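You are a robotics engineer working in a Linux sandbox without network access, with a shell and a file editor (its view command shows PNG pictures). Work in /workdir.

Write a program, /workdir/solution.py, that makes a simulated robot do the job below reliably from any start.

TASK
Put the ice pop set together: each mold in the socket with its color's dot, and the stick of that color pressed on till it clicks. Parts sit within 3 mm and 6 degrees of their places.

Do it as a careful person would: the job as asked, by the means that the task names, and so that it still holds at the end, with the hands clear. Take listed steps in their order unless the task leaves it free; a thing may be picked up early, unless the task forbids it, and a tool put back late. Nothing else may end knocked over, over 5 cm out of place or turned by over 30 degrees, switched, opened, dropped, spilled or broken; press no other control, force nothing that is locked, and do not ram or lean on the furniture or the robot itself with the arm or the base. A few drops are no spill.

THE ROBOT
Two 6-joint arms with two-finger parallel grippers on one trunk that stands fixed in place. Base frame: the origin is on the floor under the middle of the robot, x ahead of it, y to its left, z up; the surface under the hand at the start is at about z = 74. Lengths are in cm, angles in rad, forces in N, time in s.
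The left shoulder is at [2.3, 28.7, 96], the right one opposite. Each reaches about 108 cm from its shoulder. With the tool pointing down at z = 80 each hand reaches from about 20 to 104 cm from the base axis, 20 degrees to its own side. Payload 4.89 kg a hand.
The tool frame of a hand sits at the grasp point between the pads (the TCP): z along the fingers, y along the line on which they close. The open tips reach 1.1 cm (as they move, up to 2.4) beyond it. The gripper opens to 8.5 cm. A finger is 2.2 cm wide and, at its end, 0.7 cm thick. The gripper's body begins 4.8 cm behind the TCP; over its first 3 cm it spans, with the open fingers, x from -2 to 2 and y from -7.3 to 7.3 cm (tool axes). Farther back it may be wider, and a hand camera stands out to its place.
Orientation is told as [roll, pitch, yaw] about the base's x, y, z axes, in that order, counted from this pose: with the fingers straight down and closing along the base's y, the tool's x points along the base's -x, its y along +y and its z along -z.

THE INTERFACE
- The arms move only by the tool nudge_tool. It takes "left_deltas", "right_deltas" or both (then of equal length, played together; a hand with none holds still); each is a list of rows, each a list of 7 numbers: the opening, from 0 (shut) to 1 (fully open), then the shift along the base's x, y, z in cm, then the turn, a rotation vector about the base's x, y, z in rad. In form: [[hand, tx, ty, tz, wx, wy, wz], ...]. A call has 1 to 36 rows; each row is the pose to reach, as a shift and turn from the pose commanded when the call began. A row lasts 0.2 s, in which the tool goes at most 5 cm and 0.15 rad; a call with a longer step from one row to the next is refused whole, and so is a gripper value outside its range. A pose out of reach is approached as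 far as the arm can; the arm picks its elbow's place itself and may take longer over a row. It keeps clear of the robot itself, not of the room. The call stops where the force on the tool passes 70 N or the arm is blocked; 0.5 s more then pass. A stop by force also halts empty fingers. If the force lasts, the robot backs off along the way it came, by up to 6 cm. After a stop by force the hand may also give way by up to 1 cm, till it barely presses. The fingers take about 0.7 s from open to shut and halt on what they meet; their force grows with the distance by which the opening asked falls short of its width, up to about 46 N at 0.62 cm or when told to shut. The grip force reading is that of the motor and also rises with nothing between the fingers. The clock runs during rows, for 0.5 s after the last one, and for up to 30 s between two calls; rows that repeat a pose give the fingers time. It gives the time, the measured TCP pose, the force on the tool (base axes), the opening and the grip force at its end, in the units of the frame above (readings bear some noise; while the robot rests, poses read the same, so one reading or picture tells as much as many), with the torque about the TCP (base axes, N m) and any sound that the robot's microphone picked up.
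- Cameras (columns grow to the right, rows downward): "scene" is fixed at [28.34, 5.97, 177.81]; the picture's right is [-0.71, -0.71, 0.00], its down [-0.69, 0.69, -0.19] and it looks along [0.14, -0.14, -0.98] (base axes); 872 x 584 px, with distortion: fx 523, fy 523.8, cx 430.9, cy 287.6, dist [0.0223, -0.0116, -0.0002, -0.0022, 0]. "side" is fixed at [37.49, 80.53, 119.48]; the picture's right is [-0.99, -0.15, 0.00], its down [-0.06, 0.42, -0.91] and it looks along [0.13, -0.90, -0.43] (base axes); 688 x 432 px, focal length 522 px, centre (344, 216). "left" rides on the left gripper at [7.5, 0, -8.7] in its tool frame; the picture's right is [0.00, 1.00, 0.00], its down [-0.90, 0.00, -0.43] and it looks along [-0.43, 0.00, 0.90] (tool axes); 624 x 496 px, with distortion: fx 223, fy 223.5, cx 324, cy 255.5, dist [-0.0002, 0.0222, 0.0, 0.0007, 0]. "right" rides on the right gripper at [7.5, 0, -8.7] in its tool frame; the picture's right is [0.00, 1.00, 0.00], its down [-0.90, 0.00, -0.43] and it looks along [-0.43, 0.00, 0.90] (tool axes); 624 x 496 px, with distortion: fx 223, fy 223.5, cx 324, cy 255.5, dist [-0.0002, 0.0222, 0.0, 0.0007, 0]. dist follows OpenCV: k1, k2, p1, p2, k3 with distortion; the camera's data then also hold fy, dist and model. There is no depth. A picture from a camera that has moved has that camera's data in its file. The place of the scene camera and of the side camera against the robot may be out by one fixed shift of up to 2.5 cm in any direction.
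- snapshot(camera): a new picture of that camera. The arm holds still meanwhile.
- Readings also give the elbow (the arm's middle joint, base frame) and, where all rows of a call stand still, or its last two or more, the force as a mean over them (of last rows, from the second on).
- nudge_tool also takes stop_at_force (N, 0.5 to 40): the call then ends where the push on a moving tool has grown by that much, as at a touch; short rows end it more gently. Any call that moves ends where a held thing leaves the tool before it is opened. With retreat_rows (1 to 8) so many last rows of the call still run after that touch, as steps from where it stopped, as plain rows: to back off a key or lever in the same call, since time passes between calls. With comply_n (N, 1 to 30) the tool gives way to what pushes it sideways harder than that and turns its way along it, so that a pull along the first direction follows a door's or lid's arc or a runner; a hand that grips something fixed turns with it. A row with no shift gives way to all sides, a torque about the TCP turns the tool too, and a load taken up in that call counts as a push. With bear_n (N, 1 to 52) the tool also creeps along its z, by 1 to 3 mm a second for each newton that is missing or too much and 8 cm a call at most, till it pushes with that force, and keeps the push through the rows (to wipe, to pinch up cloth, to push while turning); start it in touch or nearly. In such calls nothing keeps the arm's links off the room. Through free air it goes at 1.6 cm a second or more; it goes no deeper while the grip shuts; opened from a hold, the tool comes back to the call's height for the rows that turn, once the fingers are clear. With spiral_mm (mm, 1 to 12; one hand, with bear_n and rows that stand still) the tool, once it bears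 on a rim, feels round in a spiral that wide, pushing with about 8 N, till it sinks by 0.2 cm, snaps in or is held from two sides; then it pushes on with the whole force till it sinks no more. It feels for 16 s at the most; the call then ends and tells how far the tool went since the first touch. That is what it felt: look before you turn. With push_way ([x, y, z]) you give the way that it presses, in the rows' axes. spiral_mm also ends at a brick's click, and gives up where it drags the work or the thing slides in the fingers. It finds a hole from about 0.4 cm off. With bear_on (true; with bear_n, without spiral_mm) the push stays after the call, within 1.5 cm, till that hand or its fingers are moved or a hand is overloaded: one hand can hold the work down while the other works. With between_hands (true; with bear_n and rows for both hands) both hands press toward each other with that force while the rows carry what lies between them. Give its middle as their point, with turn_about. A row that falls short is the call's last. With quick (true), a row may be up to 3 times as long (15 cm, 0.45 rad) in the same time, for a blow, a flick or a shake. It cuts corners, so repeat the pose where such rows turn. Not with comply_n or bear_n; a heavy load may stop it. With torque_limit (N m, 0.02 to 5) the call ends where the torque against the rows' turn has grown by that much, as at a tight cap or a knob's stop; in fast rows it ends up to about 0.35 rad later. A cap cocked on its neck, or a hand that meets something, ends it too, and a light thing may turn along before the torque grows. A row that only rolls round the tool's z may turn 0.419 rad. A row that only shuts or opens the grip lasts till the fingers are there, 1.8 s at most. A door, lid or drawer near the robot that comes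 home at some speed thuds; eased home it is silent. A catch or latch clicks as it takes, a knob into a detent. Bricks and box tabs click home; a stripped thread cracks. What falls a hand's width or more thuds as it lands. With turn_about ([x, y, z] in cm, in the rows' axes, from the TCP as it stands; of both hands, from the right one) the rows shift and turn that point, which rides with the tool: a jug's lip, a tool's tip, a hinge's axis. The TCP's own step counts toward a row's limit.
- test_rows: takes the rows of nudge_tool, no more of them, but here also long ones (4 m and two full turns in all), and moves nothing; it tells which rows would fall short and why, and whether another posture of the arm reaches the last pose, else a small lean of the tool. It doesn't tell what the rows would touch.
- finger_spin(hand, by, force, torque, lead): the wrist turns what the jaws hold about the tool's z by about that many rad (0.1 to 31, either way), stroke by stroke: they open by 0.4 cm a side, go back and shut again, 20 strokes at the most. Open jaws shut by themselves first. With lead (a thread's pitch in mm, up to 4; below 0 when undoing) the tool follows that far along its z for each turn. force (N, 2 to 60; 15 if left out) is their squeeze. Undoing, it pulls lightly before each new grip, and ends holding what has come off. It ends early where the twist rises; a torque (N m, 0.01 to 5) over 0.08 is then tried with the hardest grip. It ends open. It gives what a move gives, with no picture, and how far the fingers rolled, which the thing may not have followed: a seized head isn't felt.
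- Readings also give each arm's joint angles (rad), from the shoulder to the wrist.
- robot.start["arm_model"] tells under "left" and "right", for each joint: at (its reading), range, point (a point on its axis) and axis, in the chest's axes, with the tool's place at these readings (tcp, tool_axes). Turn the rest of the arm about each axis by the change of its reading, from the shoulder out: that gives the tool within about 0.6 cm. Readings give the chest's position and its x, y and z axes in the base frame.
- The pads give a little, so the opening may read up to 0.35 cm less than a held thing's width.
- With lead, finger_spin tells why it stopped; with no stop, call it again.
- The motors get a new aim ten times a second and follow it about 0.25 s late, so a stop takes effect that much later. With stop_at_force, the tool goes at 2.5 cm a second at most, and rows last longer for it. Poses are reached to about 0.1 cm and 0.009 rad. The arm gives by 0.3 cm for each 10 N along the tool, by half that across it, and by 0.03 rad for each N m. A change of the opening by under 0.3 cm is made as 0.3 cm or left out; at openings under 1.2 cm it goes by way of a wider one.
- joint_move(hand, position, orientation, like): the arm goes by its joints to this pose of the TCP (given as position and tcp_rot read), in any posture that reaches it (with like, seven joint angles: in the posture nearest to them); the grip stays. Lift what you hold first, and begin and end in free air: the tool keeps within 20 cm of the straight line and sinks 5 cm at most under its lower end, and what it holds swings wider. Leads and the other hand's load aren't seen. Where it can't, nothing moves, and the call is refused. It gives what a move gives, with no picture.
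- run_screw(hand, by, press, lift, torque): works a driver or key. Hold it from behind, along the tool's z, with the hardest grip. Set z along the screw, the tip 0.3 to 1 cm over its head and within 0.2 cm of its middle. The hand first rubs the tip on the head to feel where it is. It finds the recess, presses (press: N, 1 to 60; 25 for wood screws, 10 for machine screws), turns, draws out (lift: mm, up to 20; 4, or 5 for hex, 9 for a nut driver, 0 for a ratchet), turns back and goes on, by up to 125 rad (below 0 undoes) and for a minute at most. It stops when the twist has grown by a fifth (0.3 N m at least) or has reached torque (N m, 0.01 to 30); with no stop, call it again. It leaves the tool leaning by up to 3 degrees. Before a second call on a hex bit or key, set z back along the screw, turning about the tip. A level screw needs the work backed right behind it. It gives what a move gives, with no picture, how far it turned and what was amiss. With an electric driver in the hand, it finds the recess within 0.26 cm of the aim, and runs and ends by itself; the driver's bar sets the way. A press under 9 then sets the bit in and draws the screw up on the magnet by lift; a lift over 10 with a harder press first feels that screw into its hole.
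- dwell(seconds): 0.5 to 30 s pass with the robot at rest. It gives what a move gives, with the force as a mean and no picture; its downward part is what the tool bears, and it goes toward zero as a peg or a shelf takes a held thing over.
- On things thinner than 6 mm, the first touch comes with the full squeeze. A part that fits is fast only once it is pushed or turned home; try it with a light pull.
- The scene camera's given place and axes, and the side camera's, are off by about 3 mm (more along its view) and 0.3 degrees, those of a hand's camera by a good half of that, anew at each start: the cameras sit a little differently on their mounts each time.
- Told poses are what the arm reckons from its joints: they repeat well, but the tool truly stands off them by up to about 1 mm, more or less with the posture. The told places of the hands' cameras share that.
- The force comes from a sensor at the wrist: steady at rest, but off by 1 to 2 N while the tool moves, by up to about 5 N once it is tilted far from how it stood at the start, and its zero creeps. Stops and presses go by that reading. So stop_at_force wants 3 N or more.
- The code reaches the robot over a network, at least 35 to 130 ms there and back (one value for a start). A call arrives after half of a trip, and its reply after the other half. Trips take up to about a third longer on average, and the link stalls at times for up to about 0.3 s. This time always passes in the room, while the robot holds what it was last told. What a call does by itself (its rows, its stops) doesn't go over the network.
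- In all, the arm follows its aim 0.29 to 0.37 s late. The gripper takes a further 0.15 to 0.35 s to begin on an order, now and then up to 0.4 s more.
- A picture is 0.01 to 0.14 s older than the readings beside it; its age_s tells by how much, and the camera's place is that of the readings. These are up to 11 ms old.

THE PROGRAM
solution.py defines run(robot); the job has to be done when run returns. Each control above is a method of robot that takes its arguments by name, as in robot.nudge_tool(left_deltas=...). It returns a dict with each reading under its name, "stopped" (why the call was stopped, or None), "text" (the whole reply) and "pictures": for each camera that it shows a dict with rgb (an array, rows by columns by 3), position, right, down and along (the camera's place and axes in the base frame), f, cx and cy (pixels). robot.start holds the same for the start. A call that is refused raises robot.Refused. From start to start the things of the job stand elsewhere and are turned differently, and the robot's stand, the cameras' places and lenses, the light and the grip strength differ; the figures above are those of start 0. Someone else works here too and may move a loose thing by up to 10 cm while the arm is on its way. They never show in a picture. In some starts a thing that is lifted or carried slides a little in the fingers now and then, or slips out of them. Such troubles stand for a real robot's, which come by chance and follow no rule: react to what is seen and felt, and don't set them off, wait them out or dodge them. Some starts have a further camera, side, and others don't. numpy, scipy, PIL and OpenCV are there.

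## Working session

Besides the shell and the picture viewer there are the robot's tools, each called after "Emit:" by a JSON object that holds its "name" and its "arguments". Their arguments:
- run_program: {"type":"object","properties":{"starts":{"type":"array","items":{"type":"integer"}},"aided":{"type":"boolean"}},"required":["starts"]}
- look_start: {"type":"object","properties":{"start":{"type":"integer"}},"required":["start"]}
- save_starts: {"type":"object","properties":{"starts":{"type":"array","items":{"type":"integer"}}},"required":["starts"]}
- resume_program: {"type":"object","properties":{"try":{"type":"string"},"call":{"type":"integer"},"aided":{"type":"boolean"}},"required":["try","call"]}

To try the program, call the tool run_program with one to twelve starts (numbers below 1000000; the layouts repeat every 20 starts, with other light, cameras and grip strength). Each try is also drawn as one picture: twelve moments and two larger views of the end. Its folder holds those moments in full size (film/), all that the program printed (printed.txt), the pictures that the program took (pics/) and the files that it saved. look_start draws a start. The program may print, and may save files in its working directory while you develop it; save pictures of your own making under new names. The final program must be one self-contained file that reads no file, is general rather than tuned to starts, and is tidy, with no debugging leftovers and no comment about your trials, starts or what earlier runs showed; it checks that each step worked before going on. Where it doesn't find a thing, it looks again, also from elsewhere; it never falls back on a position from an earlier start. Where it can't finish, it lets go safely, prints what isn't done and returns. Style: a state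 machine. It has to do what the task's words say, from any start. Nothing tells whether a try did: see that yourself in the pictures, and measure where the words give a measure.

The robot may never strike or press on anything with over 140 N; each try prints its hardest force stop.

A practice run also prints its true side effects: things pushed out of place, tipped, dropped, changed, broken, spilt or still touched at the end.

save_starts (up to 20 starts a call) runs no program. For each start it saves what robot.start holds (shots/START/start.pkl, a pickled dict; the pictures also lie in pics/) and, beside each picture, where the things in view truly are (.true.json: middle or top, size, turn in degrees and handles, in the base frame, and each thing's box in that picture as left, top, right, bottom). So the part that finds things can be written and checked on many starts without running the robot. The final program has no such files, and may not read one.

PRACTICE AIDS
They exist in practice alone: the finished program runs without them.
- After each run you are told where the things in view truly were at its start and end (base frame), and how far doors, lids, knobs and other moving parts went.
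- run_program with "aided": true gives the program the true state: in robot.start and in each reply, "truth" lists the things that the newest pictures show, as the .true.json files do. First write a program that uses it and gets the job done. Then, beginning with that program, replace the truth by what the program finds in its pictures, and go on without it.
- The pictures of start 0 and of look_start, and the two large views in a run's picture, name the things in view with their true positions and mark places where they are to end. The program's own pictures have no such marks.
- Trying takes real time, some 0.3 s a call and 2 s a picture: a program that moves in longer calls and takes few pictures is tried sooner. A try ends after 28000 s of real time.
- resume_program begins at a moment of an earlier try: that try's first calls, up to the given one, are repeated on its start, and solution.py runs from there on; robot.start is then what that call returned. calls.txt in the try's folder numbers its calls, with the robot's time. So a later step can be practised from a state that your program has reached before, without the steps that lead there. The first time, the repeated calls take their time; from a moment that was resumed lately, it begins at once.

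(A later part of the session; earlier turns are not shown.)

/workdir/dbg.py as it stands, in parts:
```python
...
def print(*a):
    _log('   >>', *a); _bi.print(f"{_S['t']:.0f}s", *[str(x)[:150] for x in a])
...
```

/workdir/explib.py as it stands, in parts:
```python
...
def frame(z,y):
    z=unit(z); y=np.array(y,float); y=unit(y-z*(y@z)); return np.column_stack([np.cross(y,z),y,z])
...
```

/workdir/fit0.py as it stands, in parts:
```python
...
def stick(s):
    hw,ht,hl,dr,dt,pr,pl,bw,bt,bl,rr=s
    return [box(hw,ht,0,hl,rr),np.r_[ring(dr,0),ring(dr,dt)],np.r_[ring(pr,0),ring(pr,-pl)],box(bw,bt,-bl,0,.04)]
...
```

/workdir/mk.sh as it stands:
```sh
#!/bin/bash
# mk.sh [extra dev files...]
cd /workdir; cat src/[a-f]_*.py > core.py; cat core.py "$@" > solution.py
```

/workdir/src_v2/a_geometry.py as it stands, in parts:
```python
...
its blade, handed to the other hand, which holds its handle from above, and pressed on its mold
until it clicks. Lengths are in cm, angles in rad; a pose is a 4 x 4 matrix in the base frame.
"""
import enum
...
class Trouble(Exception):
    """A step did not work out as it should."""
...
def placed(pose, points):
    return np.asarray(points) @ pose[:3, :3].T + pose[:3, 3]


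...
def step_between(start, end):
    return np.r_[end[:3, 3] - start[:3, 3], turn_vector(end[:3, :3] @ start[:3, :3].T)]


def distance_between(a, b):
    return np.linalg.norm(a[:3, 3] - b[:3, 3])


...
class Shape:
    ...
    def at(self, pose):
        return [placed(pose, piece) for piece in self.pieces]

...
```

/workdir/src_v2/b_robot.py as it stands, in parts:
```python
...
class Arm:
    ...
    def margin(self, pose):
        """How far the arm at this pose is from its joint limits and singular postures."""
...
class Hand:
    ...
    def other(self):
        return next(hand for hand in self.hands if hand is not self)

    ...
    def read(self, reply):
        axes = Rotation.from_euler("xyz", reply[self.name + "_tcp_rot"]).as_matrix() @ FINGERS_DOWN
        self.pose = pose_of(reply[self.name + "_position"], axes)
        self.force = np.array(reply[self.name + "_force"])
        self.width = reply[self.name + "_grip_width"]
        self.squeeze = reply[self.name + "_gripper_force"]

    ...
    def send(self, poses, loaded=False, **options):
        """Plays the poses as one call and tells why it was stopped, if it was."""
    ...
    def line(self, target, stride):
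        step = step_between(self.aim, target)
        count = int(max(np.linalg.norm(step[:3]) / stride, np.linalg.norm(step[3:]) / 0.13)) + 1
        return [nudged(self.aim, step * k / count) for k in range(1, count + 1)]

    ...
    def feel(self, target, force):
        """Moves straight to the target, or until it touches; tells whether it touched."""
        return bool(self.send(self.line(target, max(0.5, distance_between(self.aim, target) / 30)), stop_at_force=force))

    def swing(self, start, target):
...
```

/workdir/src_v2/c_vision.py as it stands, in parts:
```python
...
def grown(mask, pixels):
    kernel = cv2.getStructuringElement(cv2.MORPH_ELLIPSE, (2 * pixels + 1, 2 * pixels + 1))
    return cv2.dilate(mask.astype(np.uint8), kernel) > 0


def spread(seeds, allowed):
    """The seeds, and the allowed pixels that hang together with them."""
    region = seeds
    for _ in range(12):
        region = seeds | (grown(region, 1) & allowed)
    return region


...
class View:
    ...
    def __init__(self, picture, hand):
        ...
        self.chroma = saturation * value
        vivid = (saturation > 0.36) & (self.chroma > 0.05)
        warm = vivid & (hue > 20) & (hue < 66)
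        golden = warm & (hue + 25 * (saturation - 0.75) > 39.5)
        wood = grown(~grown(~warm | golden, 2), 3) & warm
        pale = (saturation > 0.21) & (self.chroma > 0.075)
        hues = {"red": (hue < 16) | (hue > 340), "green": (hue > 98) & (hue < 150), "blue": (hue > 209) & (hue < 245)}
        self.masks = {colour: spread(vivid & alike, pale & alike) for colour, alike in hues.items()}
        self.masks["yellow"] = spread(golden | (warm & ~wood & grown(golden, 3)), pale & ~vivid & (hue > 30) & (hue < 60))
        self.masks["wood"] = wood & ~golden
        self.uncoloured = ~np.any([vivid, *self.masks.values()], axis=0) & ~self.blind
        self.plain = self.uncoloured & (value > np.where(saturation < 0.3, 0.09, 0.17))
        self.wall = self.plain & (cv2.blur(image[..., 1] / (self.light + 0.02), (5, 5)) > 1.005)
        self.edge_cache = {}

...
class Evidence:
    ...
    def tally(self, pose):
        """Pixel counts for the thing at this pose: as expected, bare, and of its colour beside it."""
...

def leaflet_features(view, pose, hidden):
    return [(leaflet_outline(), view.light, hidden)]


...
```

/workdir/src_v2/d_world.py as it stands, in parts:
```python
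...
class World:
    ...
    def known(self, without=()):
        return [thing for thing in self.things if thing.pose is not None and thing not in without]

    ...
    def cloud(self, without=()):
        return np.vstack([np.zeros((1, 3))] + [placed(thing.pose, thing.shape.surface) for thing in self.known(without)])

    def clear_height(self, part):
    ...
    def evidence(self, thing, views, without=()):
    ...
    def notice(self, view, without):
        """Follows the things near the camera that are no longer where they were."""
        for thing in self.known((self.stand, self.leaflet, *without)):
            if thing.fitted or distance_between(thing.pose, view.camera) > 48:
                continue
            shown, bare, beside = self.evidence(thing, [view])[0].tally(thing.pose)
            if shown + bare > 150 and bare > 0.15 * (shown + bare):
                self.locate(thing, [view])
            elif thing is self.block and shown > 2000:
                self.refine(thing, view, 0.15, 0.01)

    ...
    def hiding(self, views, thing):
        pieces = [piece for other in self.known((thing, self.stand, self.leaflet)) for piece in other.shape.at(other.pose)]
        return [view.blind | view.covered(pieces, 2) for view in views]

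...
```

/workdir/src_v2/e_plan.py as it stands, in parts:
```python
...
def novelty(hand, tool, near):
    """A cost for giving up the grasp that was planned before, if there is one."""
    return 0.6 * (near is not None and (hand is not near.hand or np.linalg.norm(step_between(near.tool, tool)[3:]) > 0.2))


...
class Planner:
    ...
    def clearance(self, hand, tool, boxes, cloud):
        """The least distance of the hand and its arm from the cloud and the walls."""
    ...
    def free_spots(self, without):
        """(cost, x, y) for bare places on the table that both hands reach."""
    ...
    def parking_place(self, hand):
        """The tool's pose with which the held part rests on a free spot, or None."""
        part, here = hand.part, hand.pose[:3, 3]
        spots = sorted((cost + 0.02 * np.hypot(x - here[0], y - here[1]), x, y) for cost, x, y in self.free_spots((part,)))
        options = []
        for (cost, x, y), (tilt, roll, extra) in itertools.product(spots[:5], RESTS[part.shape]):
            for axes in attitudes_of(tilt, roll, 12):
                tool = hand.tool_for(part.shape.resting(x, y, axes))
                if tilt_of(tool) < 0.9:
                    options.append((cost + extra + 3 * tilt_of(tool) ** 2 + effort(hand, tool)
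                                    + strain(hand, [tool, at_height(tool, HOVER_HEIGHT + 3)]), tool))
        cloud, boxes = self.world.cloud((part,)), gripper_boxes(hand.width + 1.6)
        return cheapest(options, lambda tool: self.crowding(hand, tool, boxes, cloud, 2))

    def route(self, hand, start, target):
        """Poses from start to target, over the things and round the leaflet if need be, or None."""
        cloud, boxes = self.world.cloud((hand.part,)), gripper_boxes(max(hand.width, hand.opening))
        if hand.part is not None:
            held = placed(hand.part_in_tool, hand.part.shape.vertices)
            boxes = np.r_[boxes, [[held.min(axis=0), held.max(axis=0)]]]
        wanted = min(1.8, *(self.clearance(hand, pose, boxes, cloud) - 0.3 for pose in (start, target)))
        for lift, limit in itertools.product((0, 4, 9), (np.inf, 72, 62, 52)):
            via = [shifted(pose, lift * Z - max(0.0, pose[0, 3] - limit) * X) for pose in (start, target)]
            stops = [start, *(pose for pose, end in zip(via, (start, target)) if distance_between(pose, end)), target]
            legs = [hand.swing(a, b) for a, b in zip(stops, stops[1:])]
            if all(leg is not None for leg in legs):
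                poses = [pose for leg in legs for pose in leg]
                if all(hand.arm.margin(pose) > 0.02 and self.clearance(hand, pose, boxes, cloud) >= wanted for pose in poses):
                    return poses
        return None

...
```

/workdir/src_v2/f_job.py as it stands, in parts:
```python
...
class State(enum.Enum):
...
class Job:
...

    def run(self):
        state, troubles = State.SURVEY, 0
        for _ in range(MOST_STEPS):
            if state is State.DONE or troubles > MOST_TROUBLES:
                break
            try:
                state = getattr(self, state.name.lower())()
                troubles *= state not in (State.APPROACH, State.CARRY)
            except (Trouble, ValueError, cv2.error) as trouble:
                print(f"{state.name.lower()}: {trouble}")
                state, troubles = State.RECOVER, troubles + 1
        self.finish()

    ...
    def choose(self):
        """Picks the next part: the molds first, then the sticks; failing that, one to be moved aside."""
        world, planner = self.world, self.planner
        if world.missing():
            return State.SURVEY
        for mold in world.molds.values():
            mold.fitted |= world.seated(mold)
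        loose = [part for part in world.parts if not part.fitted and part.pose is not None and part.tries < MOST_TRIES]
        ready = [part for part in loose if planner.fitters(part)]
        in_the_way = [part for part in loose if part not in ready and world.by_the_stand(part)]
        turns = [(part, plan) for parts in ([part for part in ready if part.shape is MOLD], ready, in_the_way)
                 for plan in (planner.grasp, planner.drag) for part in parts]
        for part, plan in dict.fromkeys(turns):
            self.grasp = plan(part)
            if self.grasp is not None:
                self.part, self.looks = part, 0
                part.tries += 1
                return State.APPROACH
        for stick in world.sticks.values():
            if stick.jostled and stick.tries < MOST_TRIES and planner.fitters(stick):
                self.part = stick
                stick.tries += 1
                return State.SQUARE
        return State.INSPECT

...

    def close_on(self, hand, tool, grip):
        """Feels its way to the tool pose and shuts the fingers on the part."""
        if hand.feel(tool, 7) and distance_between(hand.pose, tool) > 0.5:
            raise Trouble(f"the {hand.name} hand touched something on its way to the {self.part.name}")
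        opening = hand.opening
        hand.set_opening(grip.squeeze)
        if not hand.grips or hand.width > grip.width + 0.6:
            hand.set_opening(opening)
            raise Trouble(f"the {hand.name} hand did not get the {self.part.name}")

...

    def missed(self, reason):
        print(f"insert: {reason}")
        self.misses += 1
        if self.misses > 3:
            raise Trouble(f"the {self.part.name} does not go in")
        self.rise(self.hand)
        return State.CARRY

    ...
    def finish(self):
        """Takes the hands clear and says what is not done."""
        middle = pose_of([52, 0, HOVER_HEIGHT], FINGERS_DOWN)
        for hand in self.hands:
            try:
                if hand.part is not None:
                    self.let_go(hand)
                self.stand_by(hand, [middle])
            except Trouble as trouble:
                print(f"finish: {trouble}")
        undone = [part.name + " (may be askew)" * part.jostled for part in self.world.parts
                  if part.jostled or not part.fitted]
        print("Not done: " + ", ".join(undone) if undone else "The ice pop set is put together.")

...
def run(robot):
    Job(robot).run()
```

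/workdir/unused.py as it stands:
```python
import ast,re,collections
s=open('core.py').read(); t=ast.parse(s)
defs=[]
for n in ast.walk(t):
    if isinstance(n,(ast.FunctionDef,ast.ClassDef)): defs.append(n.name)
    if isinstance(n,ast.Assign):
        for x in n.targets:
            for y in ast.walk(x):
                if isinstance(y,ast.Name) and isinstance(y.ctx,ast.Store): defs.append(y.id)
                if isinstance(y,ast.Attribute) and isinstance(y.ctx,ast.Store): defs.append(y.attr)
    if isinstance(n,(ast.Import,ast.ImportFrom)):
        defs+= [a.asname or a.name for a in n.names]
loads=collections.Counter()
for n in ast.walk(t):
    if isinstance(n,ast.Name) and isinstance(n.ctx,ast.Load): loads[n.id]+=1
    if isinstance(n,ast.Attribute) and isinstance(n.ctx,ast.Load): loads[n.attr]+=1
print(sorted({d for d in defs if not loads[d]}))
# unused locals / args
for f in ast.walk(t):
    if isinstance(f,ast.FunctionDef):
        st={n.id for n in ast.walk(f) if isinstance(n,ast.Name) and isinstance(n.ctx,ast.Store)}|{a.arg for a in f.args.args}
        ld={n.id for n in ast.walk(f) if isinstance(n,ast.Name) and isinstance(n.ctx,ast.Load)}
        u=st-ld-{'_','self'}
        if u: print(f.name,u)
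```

View /workdir/v/leaflet_check.png

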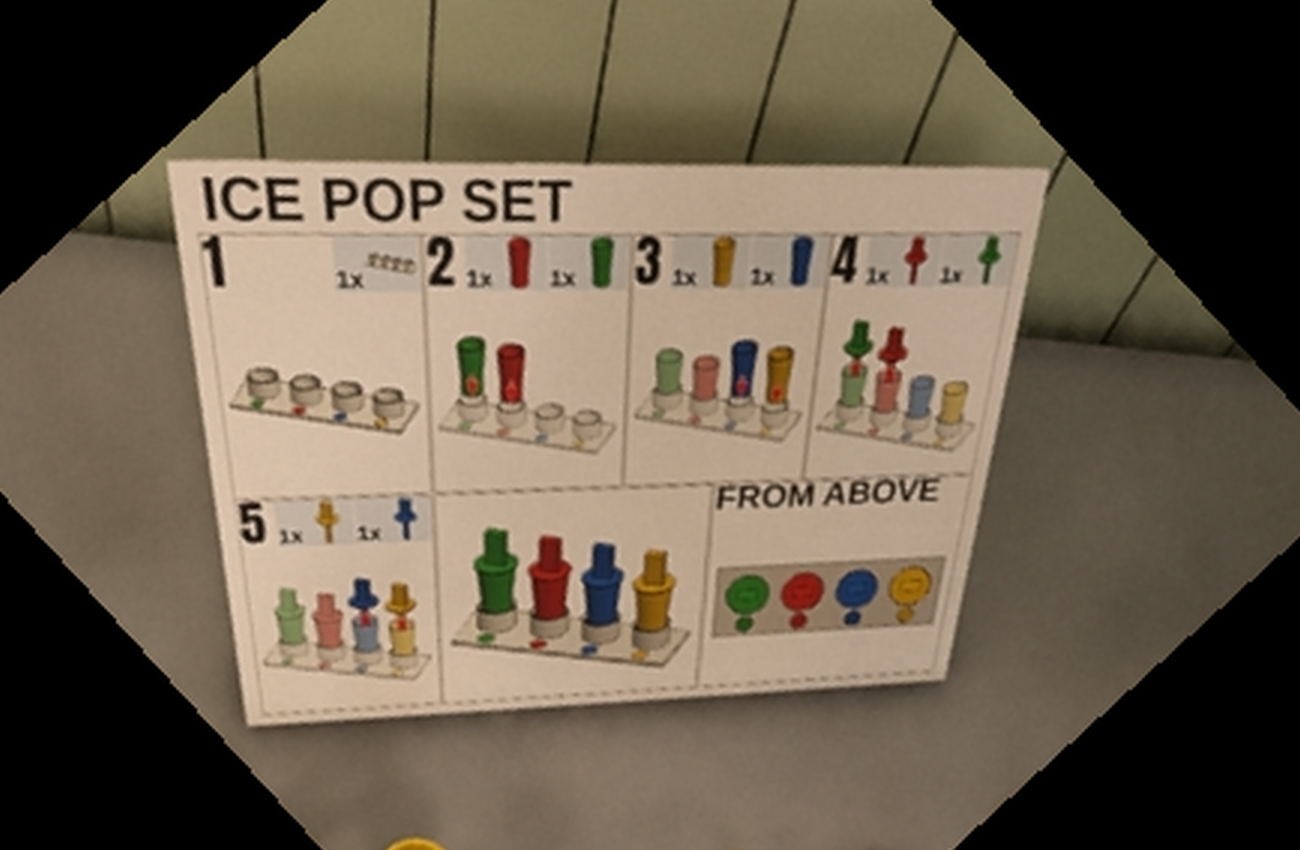

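```bash
cd /workdir && cat > tidy1.py <<'E'
def sub(path, old, new):
    s = open(path).read()
    assert s.count(old) == 1, (path, old, s.count(old))
    open(path, 'w').write(s.replace(old, new))

sub('src/a_geometry.py', '''until it clicks. Lengths are in cm, angles in rad; a pose is a 4 x 4 matrix in the base frame.
''', '''until it clicks. A part that slips is searched for and taken anew, and the handles that it may
have hit are set straight. Things are found by fitting their shapes to the pictures.

Lengths are in cm, angles in rad; a pose is a 4 x 4 matrix in the base frame.
''')
sub('src/b_robot.py', '''        return bool(self.send(self.line(target, max(0.5, distance_between(self.aim, target) / 30)), stop_at_force=force))
''', '''        stride = max(0.5, distance_between(self.aim, target) / 30)
        return bool(self.send(self.line(target, stride), stop_at_force=force))
''')
sub('src/c_vision.py', '''        self.masks["yellow"] = spread(golden | (warm & ~wood & grown(golden, 3)), pale & ~vivid & (hue > 30) & (hue < 60))
''', '''        self.masks["yellow"] = spread(golden | (warm & ~wood & grown(golden, 3)),
                                      pale & ~vivid & (hue > 30) & (hue < 60))
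''')
sub('src/c_vision.py', 'def leaflet_features(view, pose, hidden):', 'def leaflet_features(view, _pose, hidden):')
sub('src/d_world.py', '''        return np.vstack([np.zeros((1, 3))] + [placed(thing.pose, thing.shape.surface) for thing in self.known(without)])
''', '''        """Points on the surfaces of the known things."""
        surfaces = [placed(thing.pose, thing.shape.surface) for thing in self.known(without)]
        return np.vstack([np.zeros((1, 3)), *surfaces])
''')
sub('src/d_world.py', '''        pieces = [piece for other in self.known((thing, self.stand, self.leaflet)) for piece in other.shape.at(other.pose)]
''', '''        """For each view, the pixels in which something else may stand before the thing."""
        others = self.known((thing, self.stand, self.leaflet))
        pieces = [piece for other in others for piece in other.shape.at(other.pose)]
''')
sub('src/d_world.py', 'shown, bare, beside = self.evidence(thing, [view])[0].tally(thing.pose)',
    'shown, bare, _ = self.evidence(thing, [view])[0].tally(thing.pose)')
sub('src/e_plan.py', '''    return 0.6 * (near is not None and (hand is not near.hand or np.linalg.norm(step_between(near.tool, tool)[3:]) > 0.2))
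''', '''    if near is None or (hand is near.hand and np.linalg.norm(step_between(near.tool, tool)[3:]) <= 0.2):
        return 0.0
    return 0.6
''')
sub('src/e_plan.py', '''        spots = sorted((cost + 0.02 * np.hypot(x - here[0], y - here[1]), x, y) for cost, x, y in self.free_spots((part,)))
''', '''        spots = sorted((cost + 0.02 * np.hypot(x - here[0], y - here[1]), x, y)
                       for cost, x, y in self.free_spots((part,)))
''')
sub('src/e_plan.py', '''                if all(hand.arm.margin(pose) > 0.02 and self.clearance(hand, pose, boxes, cloud) >= wanted for pose in poses):
''', '''                if all(hand.arm.margin(pose) > 0.02 and self.clearance(hand, pose, boxes, cloud) >= wanted
                       for pose in poses):
''')
sub('src/f_job.py', '''        """Picks the next part: the molds first, then the sticks; failing that, one to be moved aside."""
''', '''        """Picks the next part: molds, then sticks, then one that lies in the way, then a handle to set straight."""
''')
sub('src/f_job.py', '''    def close_on(self, hand, tool, grip):
        """Feels its way to the tool pose and shuts the fingers on the part."""
        if hand.feel(tool, 7) and distance_between(hand.pose, tool) > 0.5:
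            raise Trouble(f"the {hand.name} hand touched something on its way to the {self.part.name}")
        opening = hand.opening
''', '''    def reach(self, hand, tool):
        """Feels its way to the tool pose, in which the open fingers stand round the part."""
        if hand.feel(tool, 7) and distance_between(hand.pose, tool) > 0.5:
            raise Trouble(f"the {hand.name} hand touched something on its way to the {self.part.name}")

    def close_on(self, hand, tool, grip):
        """Reaches the tool pose, shuts the fingers and checks that they hold the part."""
        self.reach(hand, tool)
        opening = hand.opening
''')
sub('src/f_job.py', '''        if hand.feel(tool, 7) and distance_between(hand.pose, tool) > 0.5:
            raise Trouble(f"the {hand.name} hand touched something on its way to the {stick.name}")
''', '''        self.reach(hand, tool)
''')
sub('src/f_job.py', '''    def missed(self, reason):
''', '''    def missed(self, reason):
        """Lifts the part for another go at its place, unless it has missed too often."""
''')
sub('src/f_job.py', '''    def run(self):
        state, troubles = State.SURVEY, 0
''', '''    def run(self):
        """Steps through the states; a step that fails leads to RECOVER, and too many in a row end the job."""
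        state, troubles = State.SURVEY, 0
''')
sub('src/f_job.py', '''                troubles *= state not in (State.APPROACH, State.CARRY)
''', '''                if state in (State.APPROACH, State.CARRY):
                    troubles = 0
''')
sub('src/f_job.py', '''        undone = [part.name + " (may be askew)" * part.jostled for part in self.world.parts
                  if part.jostled or not part.fitted]
''', '''        undone = [part.name for part in self.world.parts if not part.fitted]
        undone += [part.name + " (may be askew)" for part in self.world.parts if part.fitted and part.jostled]
''')
E
python3 tidy1.py && ./mk.sh && awk 'length>120 {print FILENAME":"FNR": "length}' src/*.py; python3 unused.py; python3 -c "import solution; print('ok')"; grep -n -i -E "start|trial|debug|truth|open\(" solution.py | grep -v "start\[" | head -40; cat replay.py | head -40
```

```text
['_', '__init__', 'approach', 'carry', 'choose', 'close_in', 'hand_over', 'insert', 'inspect', 'pick', 'press', 'recover', 'set_aside', 'square', 'survey']
leaflet_features {'_pose'}
ok
108:def step_between(start, end):
321:        self.read(robot.start)
403:    def swing(self, start, target):
405:        first, last = self.arm.posture(start), self.arm.posture(target)
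408:        count = int(distance_between(start, target) / 4.2) + 1
684:        def residuals(step, start=pose, data=data, scale=0.5 + 2 * gate):
685:            moved = nudged(start, step)
743:def line_features(start, end, inward, normal, count):
744:    points = np.linspace(start, end, count + 2)[1:-1]
800:        def unpack(x, start=pose):
801:            return nudged(start, np.r_[x[:3], 0, 0, x[3]]), nudged(np.eye(4), x[4:]) if calibrate else np.eye(4)
1376:    def route(self, hand, start, target):
1377:        """Poses from start to target, over the things and round the leaflet if need be, or None."""
1382:        wanted = min(1.8, *(self.clearance(hand, pose, boxes, cloud) - 0.3 for pose in (start, target)))
1384:            via = [shifted(pose, lift * Z - max(0.0, pose[0, 3] - limit) * X) for pose in (start, target)]
1385:            stops = [start, *(pose for pose, end in zip(via, (start, target)) if distance_between(pose, end)), target]
1520:            start = hand.pose @ pose_of(drop * Z, turn(pitch * Y)) @ hand.part_in_tool
1521:            pose = fit_outline(evidence, start, held_prior(hand))
import json, sys, os, importlib.util, numpy as np
from PIL import Image
class End(BaseException): pass
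class Replay:
    replay=1
    class Refused(Exception): pass
    def __init__(s, d):
        s.d=d; import lzma,base64,pic; s.calls=json.loads(lzma.decompress(base64.b64decode(open(d+'/rec.txt').read()))); s.i=0; s.pics=pic.pics(d)
        s.start=s.load(0)
    def load(s,i):
        r=dict(s.calls[i][2]); r['pictures']={c:{**p,'rgb':np.array(Image.open(s.pics[i] if i else f'{s.d}/pics/000_{c}.png').convert('RGB'))} for c,p in r['pictures'].items()}
        return r
    def __getattr__(s,name):
        def call(**kw):
            s.i+=1
            if s.i>=len(s.calls) or s.calls[s.i][0]!=name: raise End(f'diverged at {s.i}')
            return s.load(s.i)
        return call
def load(path):
    sp=importlib.util.spec_from_file_location('sol',path); m=importlib.util.module_from_spec(sp); sys.modules['sol']=m; sp.loader.exec_module(m); return m
if __name__=='__main__':
    d=sys.argv[1]; os.environ['LOGFILE']='/tmp/replay_log.txt'
    m=load(sys.argv[2] if len(sys.argv)>2 else d+'/solution.py')
    try: m.run(Replay(d))
    except End as e: print(e)
```

```bash
cd /workdir && cat core.py dbg.py > /tmp/dev_sol.py && for s in 116 110; do python3 replay.py runs/019_start$s /tmp/dev_sol.py; done; ./mk.sh; cmp core.py solution.py && wc solution.py && cp -r src src_v3
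```

```text
133s pick: the blue mold slipped out of the left hand
419s pick: the blue stick slipped out of the right hand
524s The ice pop set is put together.
524s end 523.5 calls 340 cpu 31.428110828
158s hand_over: the red stick slipped out of the left hand
387s The ice pop set is put together.
387s end 386.8 calls 274 cpu 23.779371408
 1922 10681 92195 solution.py
```

Emit:
{"name": "run_program", "arguments": {"starts": [200,201,202,203,204,205,206,207,208,209]}}

```text
start 200: the program ran to its end; ended at 487 s after 307 calls; force stops 0; side effects: none; picture: runs/020_start200/film.png
truly, at the start (base frame, cm): ice pop stand middle [58.2, -2.7, 75.8], turned 94.0 degrees; red ice pop mold middle [46.7, 38.3, 78.2], turned -54.0 degrees; yellow ice pop mold middle [48.7, 17.3, 78.2], turned 96.0 degrees; green ice pop mold middle [61.2, 16.2, 78.2], turned -44.0 degrees; blue ice pop mold middle [50.2, 26.1, 78.2], turned -10.0 degrees; yellow ice pop stick middle [42.9, -3.9, 76.6], turned 111.0 degrees; green ice pop stick middle [50.6, -40.3, 76.6], turned 82.0 degrees; red ice pop stick middle [66.7, -37.1, 76.6], turned -16.0 degrees; blue ice pop stick middle [48.6, -26.7, 76.6], turned 106.0 degrees; drying block middle [58.0, -29.0, 77.0], turned -90.0 degrees; ice pop leaflet middle [87.7, -8.6, 87.3], turned -94.0 degrees
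truly, at the end (base frame, cm): ice pop stand middle [58.2, -2.8, 75.8], turned 94.0 degrees; red ice pop mold middle [57.6, -5.9, 79.0], turned 115.0 degrees; yellow ice pop mold middle [56.9, 6.4, 79.0], turned -113.0 degrees; green ice pop mold middle [58.1, -12.1, 79.0], turned -114.0 degrees; blue ice pop mold middle [57.2, 0.3, 79.0], turned -40.0 degrees; yellow ice pop stick middle [56.9, 6.4, 82.6], turned -86.0 degrees; green ice pop stick middle [58.1, -12.1, 82.6], turned 93.0 degrees; red ice pop stick middle [57.6, -5.9, 82.6], turned 94.0 degrees; blue ice pop stick middle [57.2, 0.3, 82.6], turned -86.0 degrees; drying block middle [58.0, -29.0, 77.0], turned -90.0 degrees; ice pop leaflet middle [87.7, -8.6, 87.3], turned -94.0 degrees
pick: the red mold slipped out of the left hand
insert: the green stick stopped 1.40 cm above its seat
insert: the green stick stopped 1.23 cm above its seat
insert: the green stick stopped 1.11 cm above its seat
The ice pop set is put together.

start 201: the program ran to its end; ended at 383 s after 255 calls; force stops 0; side effects: none; picture: runs/020_start201/film.png
truly, at the start (base frame, cm): ice pop stand middle [57.1, 1.4, 75.8], turned -82.0 degrees; red ice pop mold middle [45.1, 17.1, 78.2], turned 130.0 degrees; yellow ice pop mold middle [81.1, 40.2, 78.2], turned -155.0 degrees; green ice pop mold middle [67.5, 19.8, 78.2], turned 123.0 degrees; blue ice pop mold middle [88.7, 26.1, 78.2], turned 67.0 degrees; yellow ice pop stick middle [64.6, -46.7, 76.6], turned -134.0 degrees; green ice pop stick middle [80.3, -15.7, 76.6], turned -165.0 degrees; red ice pop stick middle [78.8, -25.7, 76.6], turned 80.0 degrees; blue ice pop stick middle [53.8, -23.6, 76.6], turned -126.0 degrees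; drying block middle [68.0, -29.0, 77.0], turned -90.0 degrees
truly, at the end (base frame, cm): ice pop stand middle [57.1, 1.3, 75.8], turned -82.0 degrees; red ice pop mold middle [57.5, 4.6, 79.0], turned -114.0 degrees; yellow ice pop mold middle [59.3, -7.9, 79.0], turned 5.0 degrees; green ice pop mold middle [56.6, 10.6, 79.0], turned 113.0 degrees; blue ice pop mold middle [58.3, -1.7, 79.0], turned 29.0 degrees; yellow ice pop stick middle [59.3, -7.9, 82.6], turned 99.0 degrees; green ice pop stick middle [56.6, 10.6, 82.6], turned -82.0 degrees; red ice pop stick middle [57.5, 4.6, 82.6], turned -82.0 degrees; blue ice pop stick middle [58.3, -1.7, 82.6], turned 98.0 degrees; drying block middle [68.0, -29.0, 77.0], turned -90.0 degrees; ice pop leaflet middle [95.6, -7.2, 87.3], turned -84.0 degrees
The ice pop set is put together.

start 202: the program ran to its end; ended at 408 s after 272 calls; force stops 0; side effects: none; picture: runs/020_start202/film.png
truly, at the start (base frame, cm): ice pop stand middle [65.0, -4.0, 75.8], turned -92.0 degrees; red ice pop mold middle [49.7, -6.2, 78.2], turned 30.0 degrees; yellow ice pop mold middle [76.9, -1.2, 78.2], turned -103.0 degrees; green ice pop mold middle [86.3, 16.5, 78.2], turned -143.0 degrees; blue ice pop mold middle [61.3, 24.6, 78.2], turned -150.0 degrees; yellow ice pop stick middle [78.7, -42.9, 76.6], turned -119.0 degrees; green ice pop stick middle [77.2, -23.1, 76.6], turned 37.0 degrees; red ice pop stick middle [54.4, -51.1, 76.6], turned 14.0 degrees; blue ice pop stick middle [50.0, -29.2, 76.6], turned 128.0 degrees; drying block middle [68.0, -34.0, 77.0], turned -90.0 degrees
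truly, at the end (base frame, cm): ice pop stand middle [64.9, -3.7, 75.8], turned -92.0 degrees; red ice pop mold middle [65.9, -0.5, 79.0], turned -2.0 degrees; yellow ice pop mold middle [65.4, -13.1, 79.0], turned 78.0 degrees; green ice pop mold middle [66.1, 5.7, 79.0], turned -58.0 degrees; blue ice pop mold middle [65.6, -6.9, 79.0], turned 174.0 degrees; yellow ice pop stick middle [65.4, -13.1, 82.6], turned 88.0 degrees; green ice pop stick middle [66.1, 5.7, 82.6], turned -93.0 degrees; red ice pop stick middle [65.9, -0.5, 82.6], turned -92.0 degrees; blue ice pop stick middle [65.6, -6.9, 82.6], turned 88.0 degrees; drying block middle [68.0, -34.0, 77.0], turned -90.0 degrees
The ice pop set is put together.

start 203: the program ran to its end; ended at 445 s after 282 calls; force stops 0; side effects: none; picture: runs/020_start203/film.png
truly, at the start (base frame, cm): ice pop stand middle [55.6, 8.4, 75.8], turned 19.0 degrees; red ice pop mold middle [67.7, 29.5, 78.2], turned -162.0 degrees; yellow ice pop mold middle [78.4, 21.1, 78.2], turned 43.0 degrees; green ice pop mold middle [51.9, 28.0, 78.2], turned 52.0 degrees; blue ice pop mold middle [54.2, 35.6, 78.2], turned -37.0 degrees; yellow ice pop stick middle [53.7, -29.2, 76.6], turned -95.0 degrees; green ice pop stick middle [54.4, -8.1, 76.6], turned 70.0 degrees; red ice pop stick middle [76.2, 6.5, 76.6], turned 162.0 degrees; blue ice pop stick middle [77.0, -26.7, 76.6], turned 40.0 degrees; drying block middle [68.0, -19.0, 77.0], turned -90.0 degrees
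truly, at the end (base frame, cm): ice pop stand middle [55.6, 8.4, 75.8], turned 19.0 degrees; red ice pop mold middle [52.3, 8.2, 79.0], turned 52.0 degrees; yellow ice pop mold middle [64.2, 12.3, 79.0], turned -165.0 degrees; green ice pop mold middle [46.6, 6.1, 79.0], turned 25.0 degrees; blue ice pop mold middle [58.3, 10.2, 79.0], turned 174.0 degrees; yellow ice pop stick middle [64.2, 12.3, 82.6], turned -161.0 degrees; green ice pop stick middle [46.6, 6.1, 82.6], turned 19.0 degrees; red ice pop stick middle [52.3, 8.2, 82.6], turned -161.0 degrees; blue ice pop stick middle [58.3, 10.2, 82.6], turned -161.0 degrees; drying block middle [68.0, -19.0, 77.0], turned -90.0 degrees; ice pop leaflet middle [94.2, 16.8, 87.3], turned -90.0 degrees
carry: the blue mold slipped out of the left hand
The ice pop set is put together.

start 204: the program ran to its end; ended at 470 s after 293 calls; force stops 0; side effects: none; picture: runs/020_start204/film.png
truly, at the start (base frame, cm): ice pop stand middle [49.2, -7.3, 75.8], turned -69.0 degrees; red ice pop mold middle [63.3, -14.8, 78.2], turned -176.0 degrees; yellow ice pop mold middle [59.6, 19.5, 78.2], turned -98.0 degrees; green ice pop mold middle [55.9, 38.0, 78.2], turned 137.0 degrees; blue ice pop mold middle [51.7, 30.4, 78.2], turned -31.0 degrees; yellow ice pop stick middle [65.7, -0.6, 76.6], turned 166.0 degrees; green ice pop stick middle [47.3, -29.1, 76.6], turned -38.0 degrees; red ice pop stick middle [45.9, -52.0, 76.6], turned -171.0 degrees; blue ice pop stick middle [77.4, -37.9, 76.6], turned 172.0 degrees; drying block middle [58.0, -34.0, 77.0], turned -90.0 degrees; ice pop leaflet middle [88.0, -5.4, 87.3], turned -83.0 degrees
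truly, at the end (base frame, cm): ice pop stand middle [49.2, -7.2, 75.8], turned -68.0 degrees; red ice pop mold middle [48.7, -4.0, 79.0], turned -174.0 degrees; yellow ice pop mold middle [53.4, -15.6, 79.0], turned 71.0 degrees; green ice pop mold middle [46.4, 1.8, 79.0], turned -125.0 degrees; blue ice pop mold middle [50.9, -9.8, 79.0], turned -74.0 degrees; yellow ice pop stick middle [53.4, -15.6, 82.6], turned 112.0 degrees; green ice pop stick middle [46.4, 1.8, 82.6], turned -68.0 degrees; red ice pop stick middle [48.7, -4.0, 82.6], turned -69.0 degrees; blue ice pop stick middle [50.9, -9.8, 82.6], turned 111.0 degrees; drying block middle [58.0, -34.0, 77.0], turned -90.0 degrees
pick: the yellow stick slipped out of the right hand
The ice pop set is put together.

start 205: the program ran to its end; ended at 360 s after 251 calls; force stops 0; side effects: none; picture: runs/020_start205/film.png
truly, at the start (base frame, cm): ice pop stand middle [61.8, 4.1, 75.8], turned 0.0 degrees; red ice pop mold middle [84.7, 22.9, 78.2], turned 127.0 degrees; yellow ice pop mold middle [70.8, 15.7, 78.2], turned -119.0 degrees; green ice pop mold middle [76.8, 33.2, 78.2], turned 177.0 degrees; blue ice pop mold middle [59.6, 24.6, 78.2], turned -78.0 degrees; yellow ice pop stick middle [80.5, 7.9, 76.6], turned -132.0 degrees; green ice pop stick middle [70.9, -15.0, 76.6], turned -163.0 degrees; red ice pop stick middle [58.0, -8.0, 76.6], turned 95.0 degrees; blue ice pop stick middle [90.4, -30.2, 76.5], turned -3.0 degrees; drying block middle [73.0, -34.0, 77.0], turned -90.0 degrees
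truly, at the end (base frame, cm): ice pop stand middle [61.8, 4.1, 75.8], turned 0.0 degrees; red ice pop mold middle [58.8, 5.0, 79.0], turned 134.0 degrees; yellow ice pop mold middle [71.2, 5.0, 79.0], turned -134.0 degrees; green ice pop mold middle [52.6, 5.0, 79.0], turned 161.0 degrees; blue ice pop mold middle [64.8, 5.0, 79.0], turned -93.0 degrees; yellow ice pop stick middle [71.2, 5.0, 82.6], turned 180.0 degrees; green ice pop stick middle [52.6, 5.0, 82.6], turned -180.0 degrees; red ice pop stick middle [58.8, 5.0, 82.6], turned 180.0 degrees; blue ice pop stick middle [64.8, 5.0, 82.6], turned 180.0 degrees; drying block middle [73.0, -34.0, 77.0], turned -90.0 degrees
The ice pop set is put together.

start 206: the program ran to its end; ended at 382 s after 261 calls; force stops 0; side effects: none; picture: runs/020_start206/film.png
truly, at the start (base frame, cm): ice pop stand middle [51.3, 9.9, 75.8], turned 95.0 degrees; red ice pop mold middle [53.7, 35.1, 78.2], turned 5.0 degrees; yellow ice pop mold middle [64.9, 30.0, 78.2], turned 174.0 degrees; green ice pop mold middle [39.8, 31.7, 78.2], turned -69.0 degrees; blue ice pop mold middle [57.7, 28.1, 78.2], turned 174.0 degrees; yellow ice pop stick middle [66.3, 15.1, 76.6], turned -99.0 degrees; green ice pop stick middle [71.0, 1.4, 76.6], turned -112.0 degrees; red ice pop stick middle [71.9, -40.0, 76.6], turned 169.0 degrees; blue ice pop stick middle [72.4, -22.2, 76.6], turned -91.0 degrees; drying block middle [58.0, -24.0, 77.0], turned -90.0 degrees; ice pop leaflet middle [87.8, -1.0, 87.3], turned -88.0 degrees
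truly, at the end (base frame, cm): ice pop stand middle [51.3, 9.9, 75.8], turned 95.0 degrees; red ice pop mold middle [50.7, 6.7, 79.0], turned -70.0 degrees; yellow ice pop mold middle [49.7, 19.2, 79.0], turned -45.0 degrees; green ice pop mold middle [51.1, 0.6, 79.0], turned -91.0 degrees; blue ice pop mold middle [50.2, 13.0, 79.0], turned 173.0 degrees; yellow ice pop stick middle [49.7, 19.2, 82.6], turned -85.0 degrees; green ice pop stick middle [51.1, 0.6, 82.6], turned 95.0 degrees; red ice pop stick middle [50.7, 6.7, 82.6], turned 95.0 degrees; blue ice pop stick middle [50.2, 13.0, 82.6], turned -85.0 degrees; drying block middle [58.0, -24.0, 77.0], turned -90.0 degrees; ice pop leaflet middle [87.8, -1.0, 87.3], turned -88.0 degrees
The ice pop set is put together.

start 207: the program ran to its end; ended at 451 s after 312 calls; force stops 0; side effects: none; picture: runs/020_start207/film.png
truly, at the start (base frame, cm): ice pop stand middle [45.7, 3.0, 75.8], turned -70.0 degrees; red ice pop mold middle [69.7, 31.6, 78.2], turned -19.0 degrees; yellow ice pop mold middle [68.7, 3.4, 78.2], turned -93.0 degrees; green ice pop mold middle [58.8, 44.9, 78.2], turned -155.0 degrees; blue ice pop mold middle [44.6, 24.6, 78.2], turned -129.0 degrees; yellow ice pop stick middle [40.0, -41.9, 76.6], turned 145.0 degrees; green ice pop stick middle [66.3, -6.6, 76.6], turned 0.0 degrees; red ice pop stick middle [41.3, -25.2, 76.6], turned -72.0 degrees; blue ice pop stick middle [71.5, -32.9, 76.6], turned 100.0 degrees; drying block middle [58.0, -24.0, 77.0], turned -90.0 degrees; ice pop leaflet middle [85.5, 2.2, 87.3], turned -95.0 degrees
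truly, at the end (base frame, cm): ice pop stand middle [45.7, 3.1, 75.8], turned -70.0 degrees; red ice pop mold middle [45.3, 6.3, 79.0], turned 95.0 degrees; yellow ice pop mold middle [49.7, -5.5, 79.0], turned 92.0 degrees; green ice pop mold middle [43.2, 12.0, 79.0], turned 168.0 degrees; blue ice pop mold middle [47.5, 0.3, 79.0], turned -154.0 degrees; yellow ice pop stick middle [49.7, -5.5, 82.6], turned 110.0 degrees; green ice pop stick middle [43.2, 12.0, 82.6], turned -70.0 degrees; red ice pop stick middle [45.3, 6.3, 82.6], turned -69.0 degrees; blue ice pop stick middle [47.5, 0.3, 82.6], turned 110.0 degrees; drying block middle [58.0, -24.0, 77.0], turned -90.0 degrees; ice pop leaflet middle [85.5, 2.2, 87.3], turned -95.0 degrees
insert: the green stick stopped 5.89 cm above its seat
insert: the green stick stopped 5.91 cm above its seat
insert: the green stick stopped 6.03 cm above its seat
insert: the green stick stopped 6.06 cm above its seat
insert: the green stick does not go in
The ice pop set is put together.

start 208: the program ran to its end; ended at 386 s after 255 calls; force stops 0; side effects: none; picture: runs/020_start208/film.png
truly, at the start (base frame, cm): ice pop stand middle [50.3, 8.0, 75.8], turned -158.0 degrees; red ice pop mold middle [80.4, 28.7, 78.2], turned -11.0 degrees; yellow ice pop mold middle [70.2, 7.9, 78.2], turned -78.0 degrees; green ice pop mold middle [77.4, 17.9, 78.2], turned 26.0 degrees; blue ice pop mold middle [54.5, 27.9, 78.2], turned -81.0 degrees; yellow ice pop stick middle [71.3, -16.3, 76.6], turned 89.0 degrees; green ice pop stick middle [46.9, -25.6, 76.6], turned 2.0 degrees; red ice pop stick middle [52.9, -14.2, 76.6], turned 3.0 degrees; blue ice pop stick middle [74.5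, -30.5, 76.6], turned -42.0 degrees; drying block middle [63.0, -29.0, 77.0], turned -90.0 degrees; ice pop leaflet middle [92.1, -5.5, 87.3], turned -92.0 degrees
truly, at the end (base frame, cm): ice pop stand middle [50.2, 8.0, 75.8], turned -158.0 degrees; red ice pop mold middle [53.4, 8.5, 79.0], turned 10.0 degrees; yellow ice pop mold middle [41.8, 3.9, 79.0], turned 105.0 degrees; green ice pop mold middle [59.1, 10.7, 79.0], turned 7.0 degrees; blue ice pop mold middle [47.5, 6.1, 79.0], turned -117.0 degrees; yellow ice pop stick middle [41.8, 3.9, 82.6], turned 22.0 degrees; green ice pop stick middle [59.1, 10.7, 82.6], turned -159.0 degrees; red ice pop stick middle [53.4, 8.5, 82.6], turned -158.0 degrees; blue ice pop stick middle [47.5, 6.1, 82.6], turned 21.0 degrees; drying block middle [63.0, -29.0, 77.0], turned -90.0 degrees; ice pop leaflet middle [92.1, -5.5, 87.3], turned -92.0 degrees
The ice pop set is put together.

start 209: the program ran to its end; ended at 364 s after 251 calls; force stops 0; side effects: none; picture: runs/020_start209/film.png
truly, at the start (base frame, cm): ice pop stand middle [51.4, 8.9, 75.8], turned -92.0 degrees; red ice pop mold middle [50.3, 33.1, 78.2], turned 133.0 degrees; yellow ice pop mold middle [66.8, 36.4, 78.2], turned -120.0 degrees; green ice pop mold middle [40.3, 7.0, 78.2], turned 47.0 degrees; blue ice pop mold middle [58.0, 34.5, 78.2], turned -100.0 degrees; yellow ice pop stick middle [66.7, 17.5, 76.6], turned -8.0 degrees; green ice pop stick middle [35.7, -21.8, 76.6], turned -144.0 degrees; red ice pop stick middle [64.7, -18.1, 76.6], turned 131.0 degrees; blue ice pop stick middle [46.8, -14.8, 76.6], turned -122.0 degrees; drying block middle [58.0, -19.0, 77.0], turned -90.0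 degrees; ice pop leaflet middle [84.4, 1.3, 87.3], turned -89.0 degrees
truly, at the end (base frame, cm): ice pop stand middle [51.3, 8.9, 75.8], turned -92.0 degrees; red ice pop mold middle [52.2, 12.0, 79.0], turned -138.0 degrees; yellow ice pop mold middle [51.8, -0.6, 79.0], turned 43.0 degrees; green ice pop mold middle [52.4, 18.1, 79.0], turned 43.0 degrees; blue ice pop mold middle [52.0, 5.7, 79.0], turned -137.0 degrees; yellow ice pop stick middle [51.8, -0.6, 82.6], turned 88.0 degrees; green ice pop stick middle [52.4, 18.1, 82.6], turned -92.0 degrees; red ice pop stick middle [52.2, 12.0, 82.6], turned -92.0 degrees; blue ice pop stick middle [52.0, 5.7, 82.6], turned 88.0 degrees; drying block middle [57.8, -19.0, 77.0], turned -89.0 degrees; ice pop leaflet middle [84.4, 1.3, 87.3], turned -89.0 degrees
The ice pop set is put together.
```

```bash
cd /workdir && cmp core.py solution.py && ls runs/020_start207 && wc -l runs/020_start207/calls.txt && sed -n 125,215p runs/020_start207/calls.txt | cut -c1-200
```

```text
calls.txt
film
film.png
pics
printed.txt
solution.py
312 runs/020_start207/calls.txt
125 180.5 s nudge_tool
126 183.4 s nudge_tool
127 183.4 s snapshot
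128 184.6 s nudge_tool
129 184.7 s snapshot
130 185.8 s nudge_tool
131 186.7 s nudge_tool
132 190.5 s nudge_tool
133 191.6 s nudge_tool
134 192.7 s nudge_tool
135 193.8 s nudge_tool
136 195.0 s nudge_tool
137 196.1 s nudge_tool
138 197.4 s nudge_tool
139 198.4 s nudge_tool
140 198.5 s snapshot
141 202.4 s nudge_tool
142 204.3 s nudge_tool
143 204.3 s snapshot
144 206.1 s nudge_tool
145 206.2 s snapshot
146 207.5 s nudge_tool
147 210.1 s nudge_tool
148 211.5 s nudge_tool
149 212.8 s nudge_tool
150 214.5 s nudge_tool
151 217.7 s nudge_tool
152 220.8 s nudge_tool
153 222.1 s nudge_tool
154 222.1 s snapshot
155 222.2 s snapshot
156 223.2 s nudge_tool
157 225.8 s nudge_tool
158 227.1 s nudge_tool
159 228.4 s nudge_tool
160 229.7 s nudge_tool
161 232.8 s nudge_tool
162 235.7 s nudge_tool
163 235.7 s snapshot
164 237.5 s nudge_tool
165 237.6 s snapshot
166 238.8 s nudge_tool
167 239.7 s nudge_tool
168 241.1 s nudge_tool
169 242.3 s nudge_tool
170 243.2 s nudge_tool
171 243.3 s snapshot
172 244.8 s nudge_tool
173 244.8 s snapshot
174 246.2 s nudge_tool
175 247.1 s nudge_tool
176 248.4 s nudge_tool
177 249.7 s nudge_tool
178 250.6 s nudge_tool
179 250.7 s snapshot
180 252.2 s nudge_tool
181 252.2 s snapshot
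182 253.6 s nudge_tool
183 254.5 s nudge_tool
184 255.9 s nudge_tool
185 257.2 s nudge_tool
186 258.0 s nudge_tool
187 258.1 s snapshot
188 259.6 s nudge_tool
189 259.6 s snapshot
190 260.9 s nudge_tool
191 261.8 s nudge_tool
192 263.1 s nudge_tool
193 264.3 s nudge_tool
194 266.1 s nudge_tool
195 267.7 s nudge_tool
196 269.5 s nudge_tool
197 270.8 s nudge_tool
198 271.9 s nudge_tool
199 273.2 s nudge_tool
200 273.2 s snapshot
201 278.4 s nudge_tool
202 279.7 s nudge_tool
203 279.7 s snapshot
204 281.5 s nudge_tool
205 281.6 s snapshot
206 282.9 s nudge_tool
207 285.6 s nudge_tool
208 287.1 s nudge_tool
209 288.3 s nudge_tool
210 290.0 s nudge_tool
211 295.0 s nudge_tool
212 296.7 s nudge_tool
213 299.8 s nudge_tool
214 301.1 s nudge_tool
215 301.1 s snapshot
```

View /workdir/runs/020_start207/film.png

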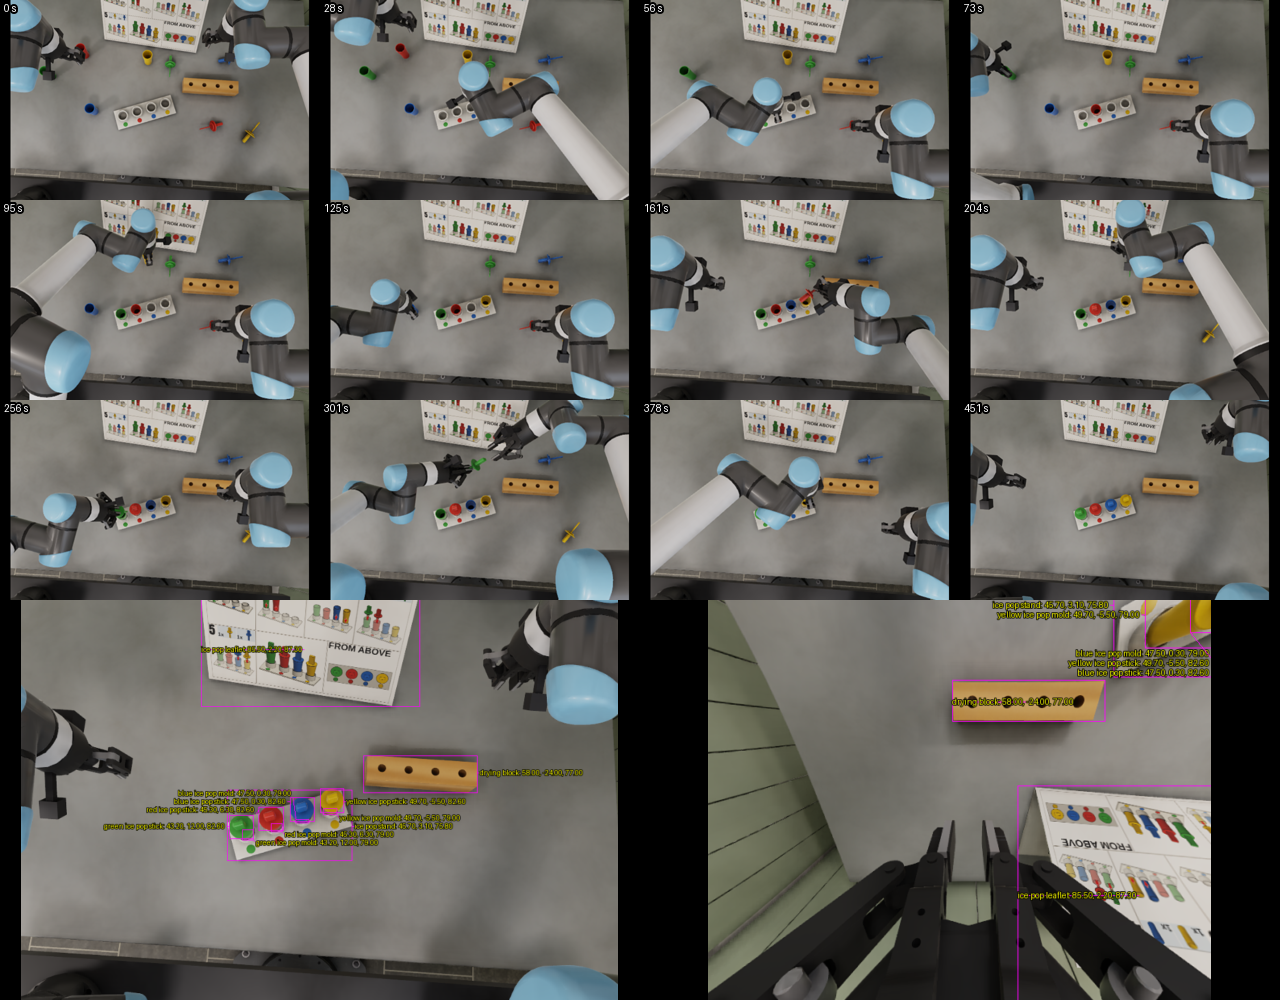

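```bash
cd /workdir && cat pic.py; ls runs/020_start207/pics | grep png | tr '\n' ' '
```

```text
import sys,glob
from PIL import Image
def pics(d):
    calls=[int(l.split()[0]) for l in open(d+'/calls.txt') if 'snapshot' in l]
    fs=[f for f in sorted(glob.glob(d+'/pics/*.png')) if not f.split('/')[-1].startswith('000')]
    assert len(calls)==len(fs),(len(calls),len(fs))
    return dict(zip(calls,fs))
if __name__=='__main__':
    d,a,b=sys.argv[1],int(sys.argv[2]),int(sys.argv[3]); crop=len(sys.argv)>4
    fs=[(k,f) for k,f in pics(d).items() if a<k<=b][:6]; print(fs)
    W=Image.new('RGB',(624*min(2,len(fs)),496*((len(fs)+1)//2)))
    for i,(k,f) in enumerate(fs):
        im=Image.open(f)
        if crop: im=im.crop((168,120,480,368)).resize((624,496),Image.BICUBIC)
        W.paste(im,(624*(i%2),496*(i//2)))
    W.save('v/a.png')
000_left.png 000_right.png 000_scene.png 000_side.png 002_left.png 004_left.png 006_right.png 009_right.png 012_left.png 014_left.png 016_left.png 019_left.png 023_right.png 025_right.png 027_right.png 030_right.png 032_left.png 034_left.png 044_left.png 047_left.png 054_left.png 056_left.png 059_left.png 068_left.png 070_left.png 077_left.png 080_left.png 082_left.png 092_left.png 094_left.png 101_left.png 104_left.png 106_left.png 114_left.png 116_left.png 123_left.png 126_right.png 128_right.png 141_right.png 142_left.png 152_left.png 154_left.png 166_left.png 170_right.png 172_right.png 182_right.png 183_left.png 192_left.png 194_left.png 201_left.png 203_left.png 209_left.png 211_left.png 218_left.png 220_left.png 232_left.png 235_left.png 237_left.png 249_left.png 250_right.png 260_right.png 262_right.png 272_right.png 275_right.png 277_right.png 287_right.png 288_left.png 296_left.png 298_left.png 311_left.png 313_right.png 315_right.png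 326_right.png 327_left.png 336_left.png 338_left.png 349_left.png 351_left.png 
```

```bash
cd /workdir && python3 pic.py runs/020_start207 153 174 crop
```

```text
[(154, 'runs/020_start207/pics/182_right.png'), (155, 'runs/020_start207/pics/183_left.png'), (163, 'runs/020_start207/pics/192_left.png'), (165, 'runs/020_start207/pics/194_left.png'), (171, 'runs/020_start207/pics/201_left.png'), (173, 'runs/020_start207/pics/203_left.png')]
```

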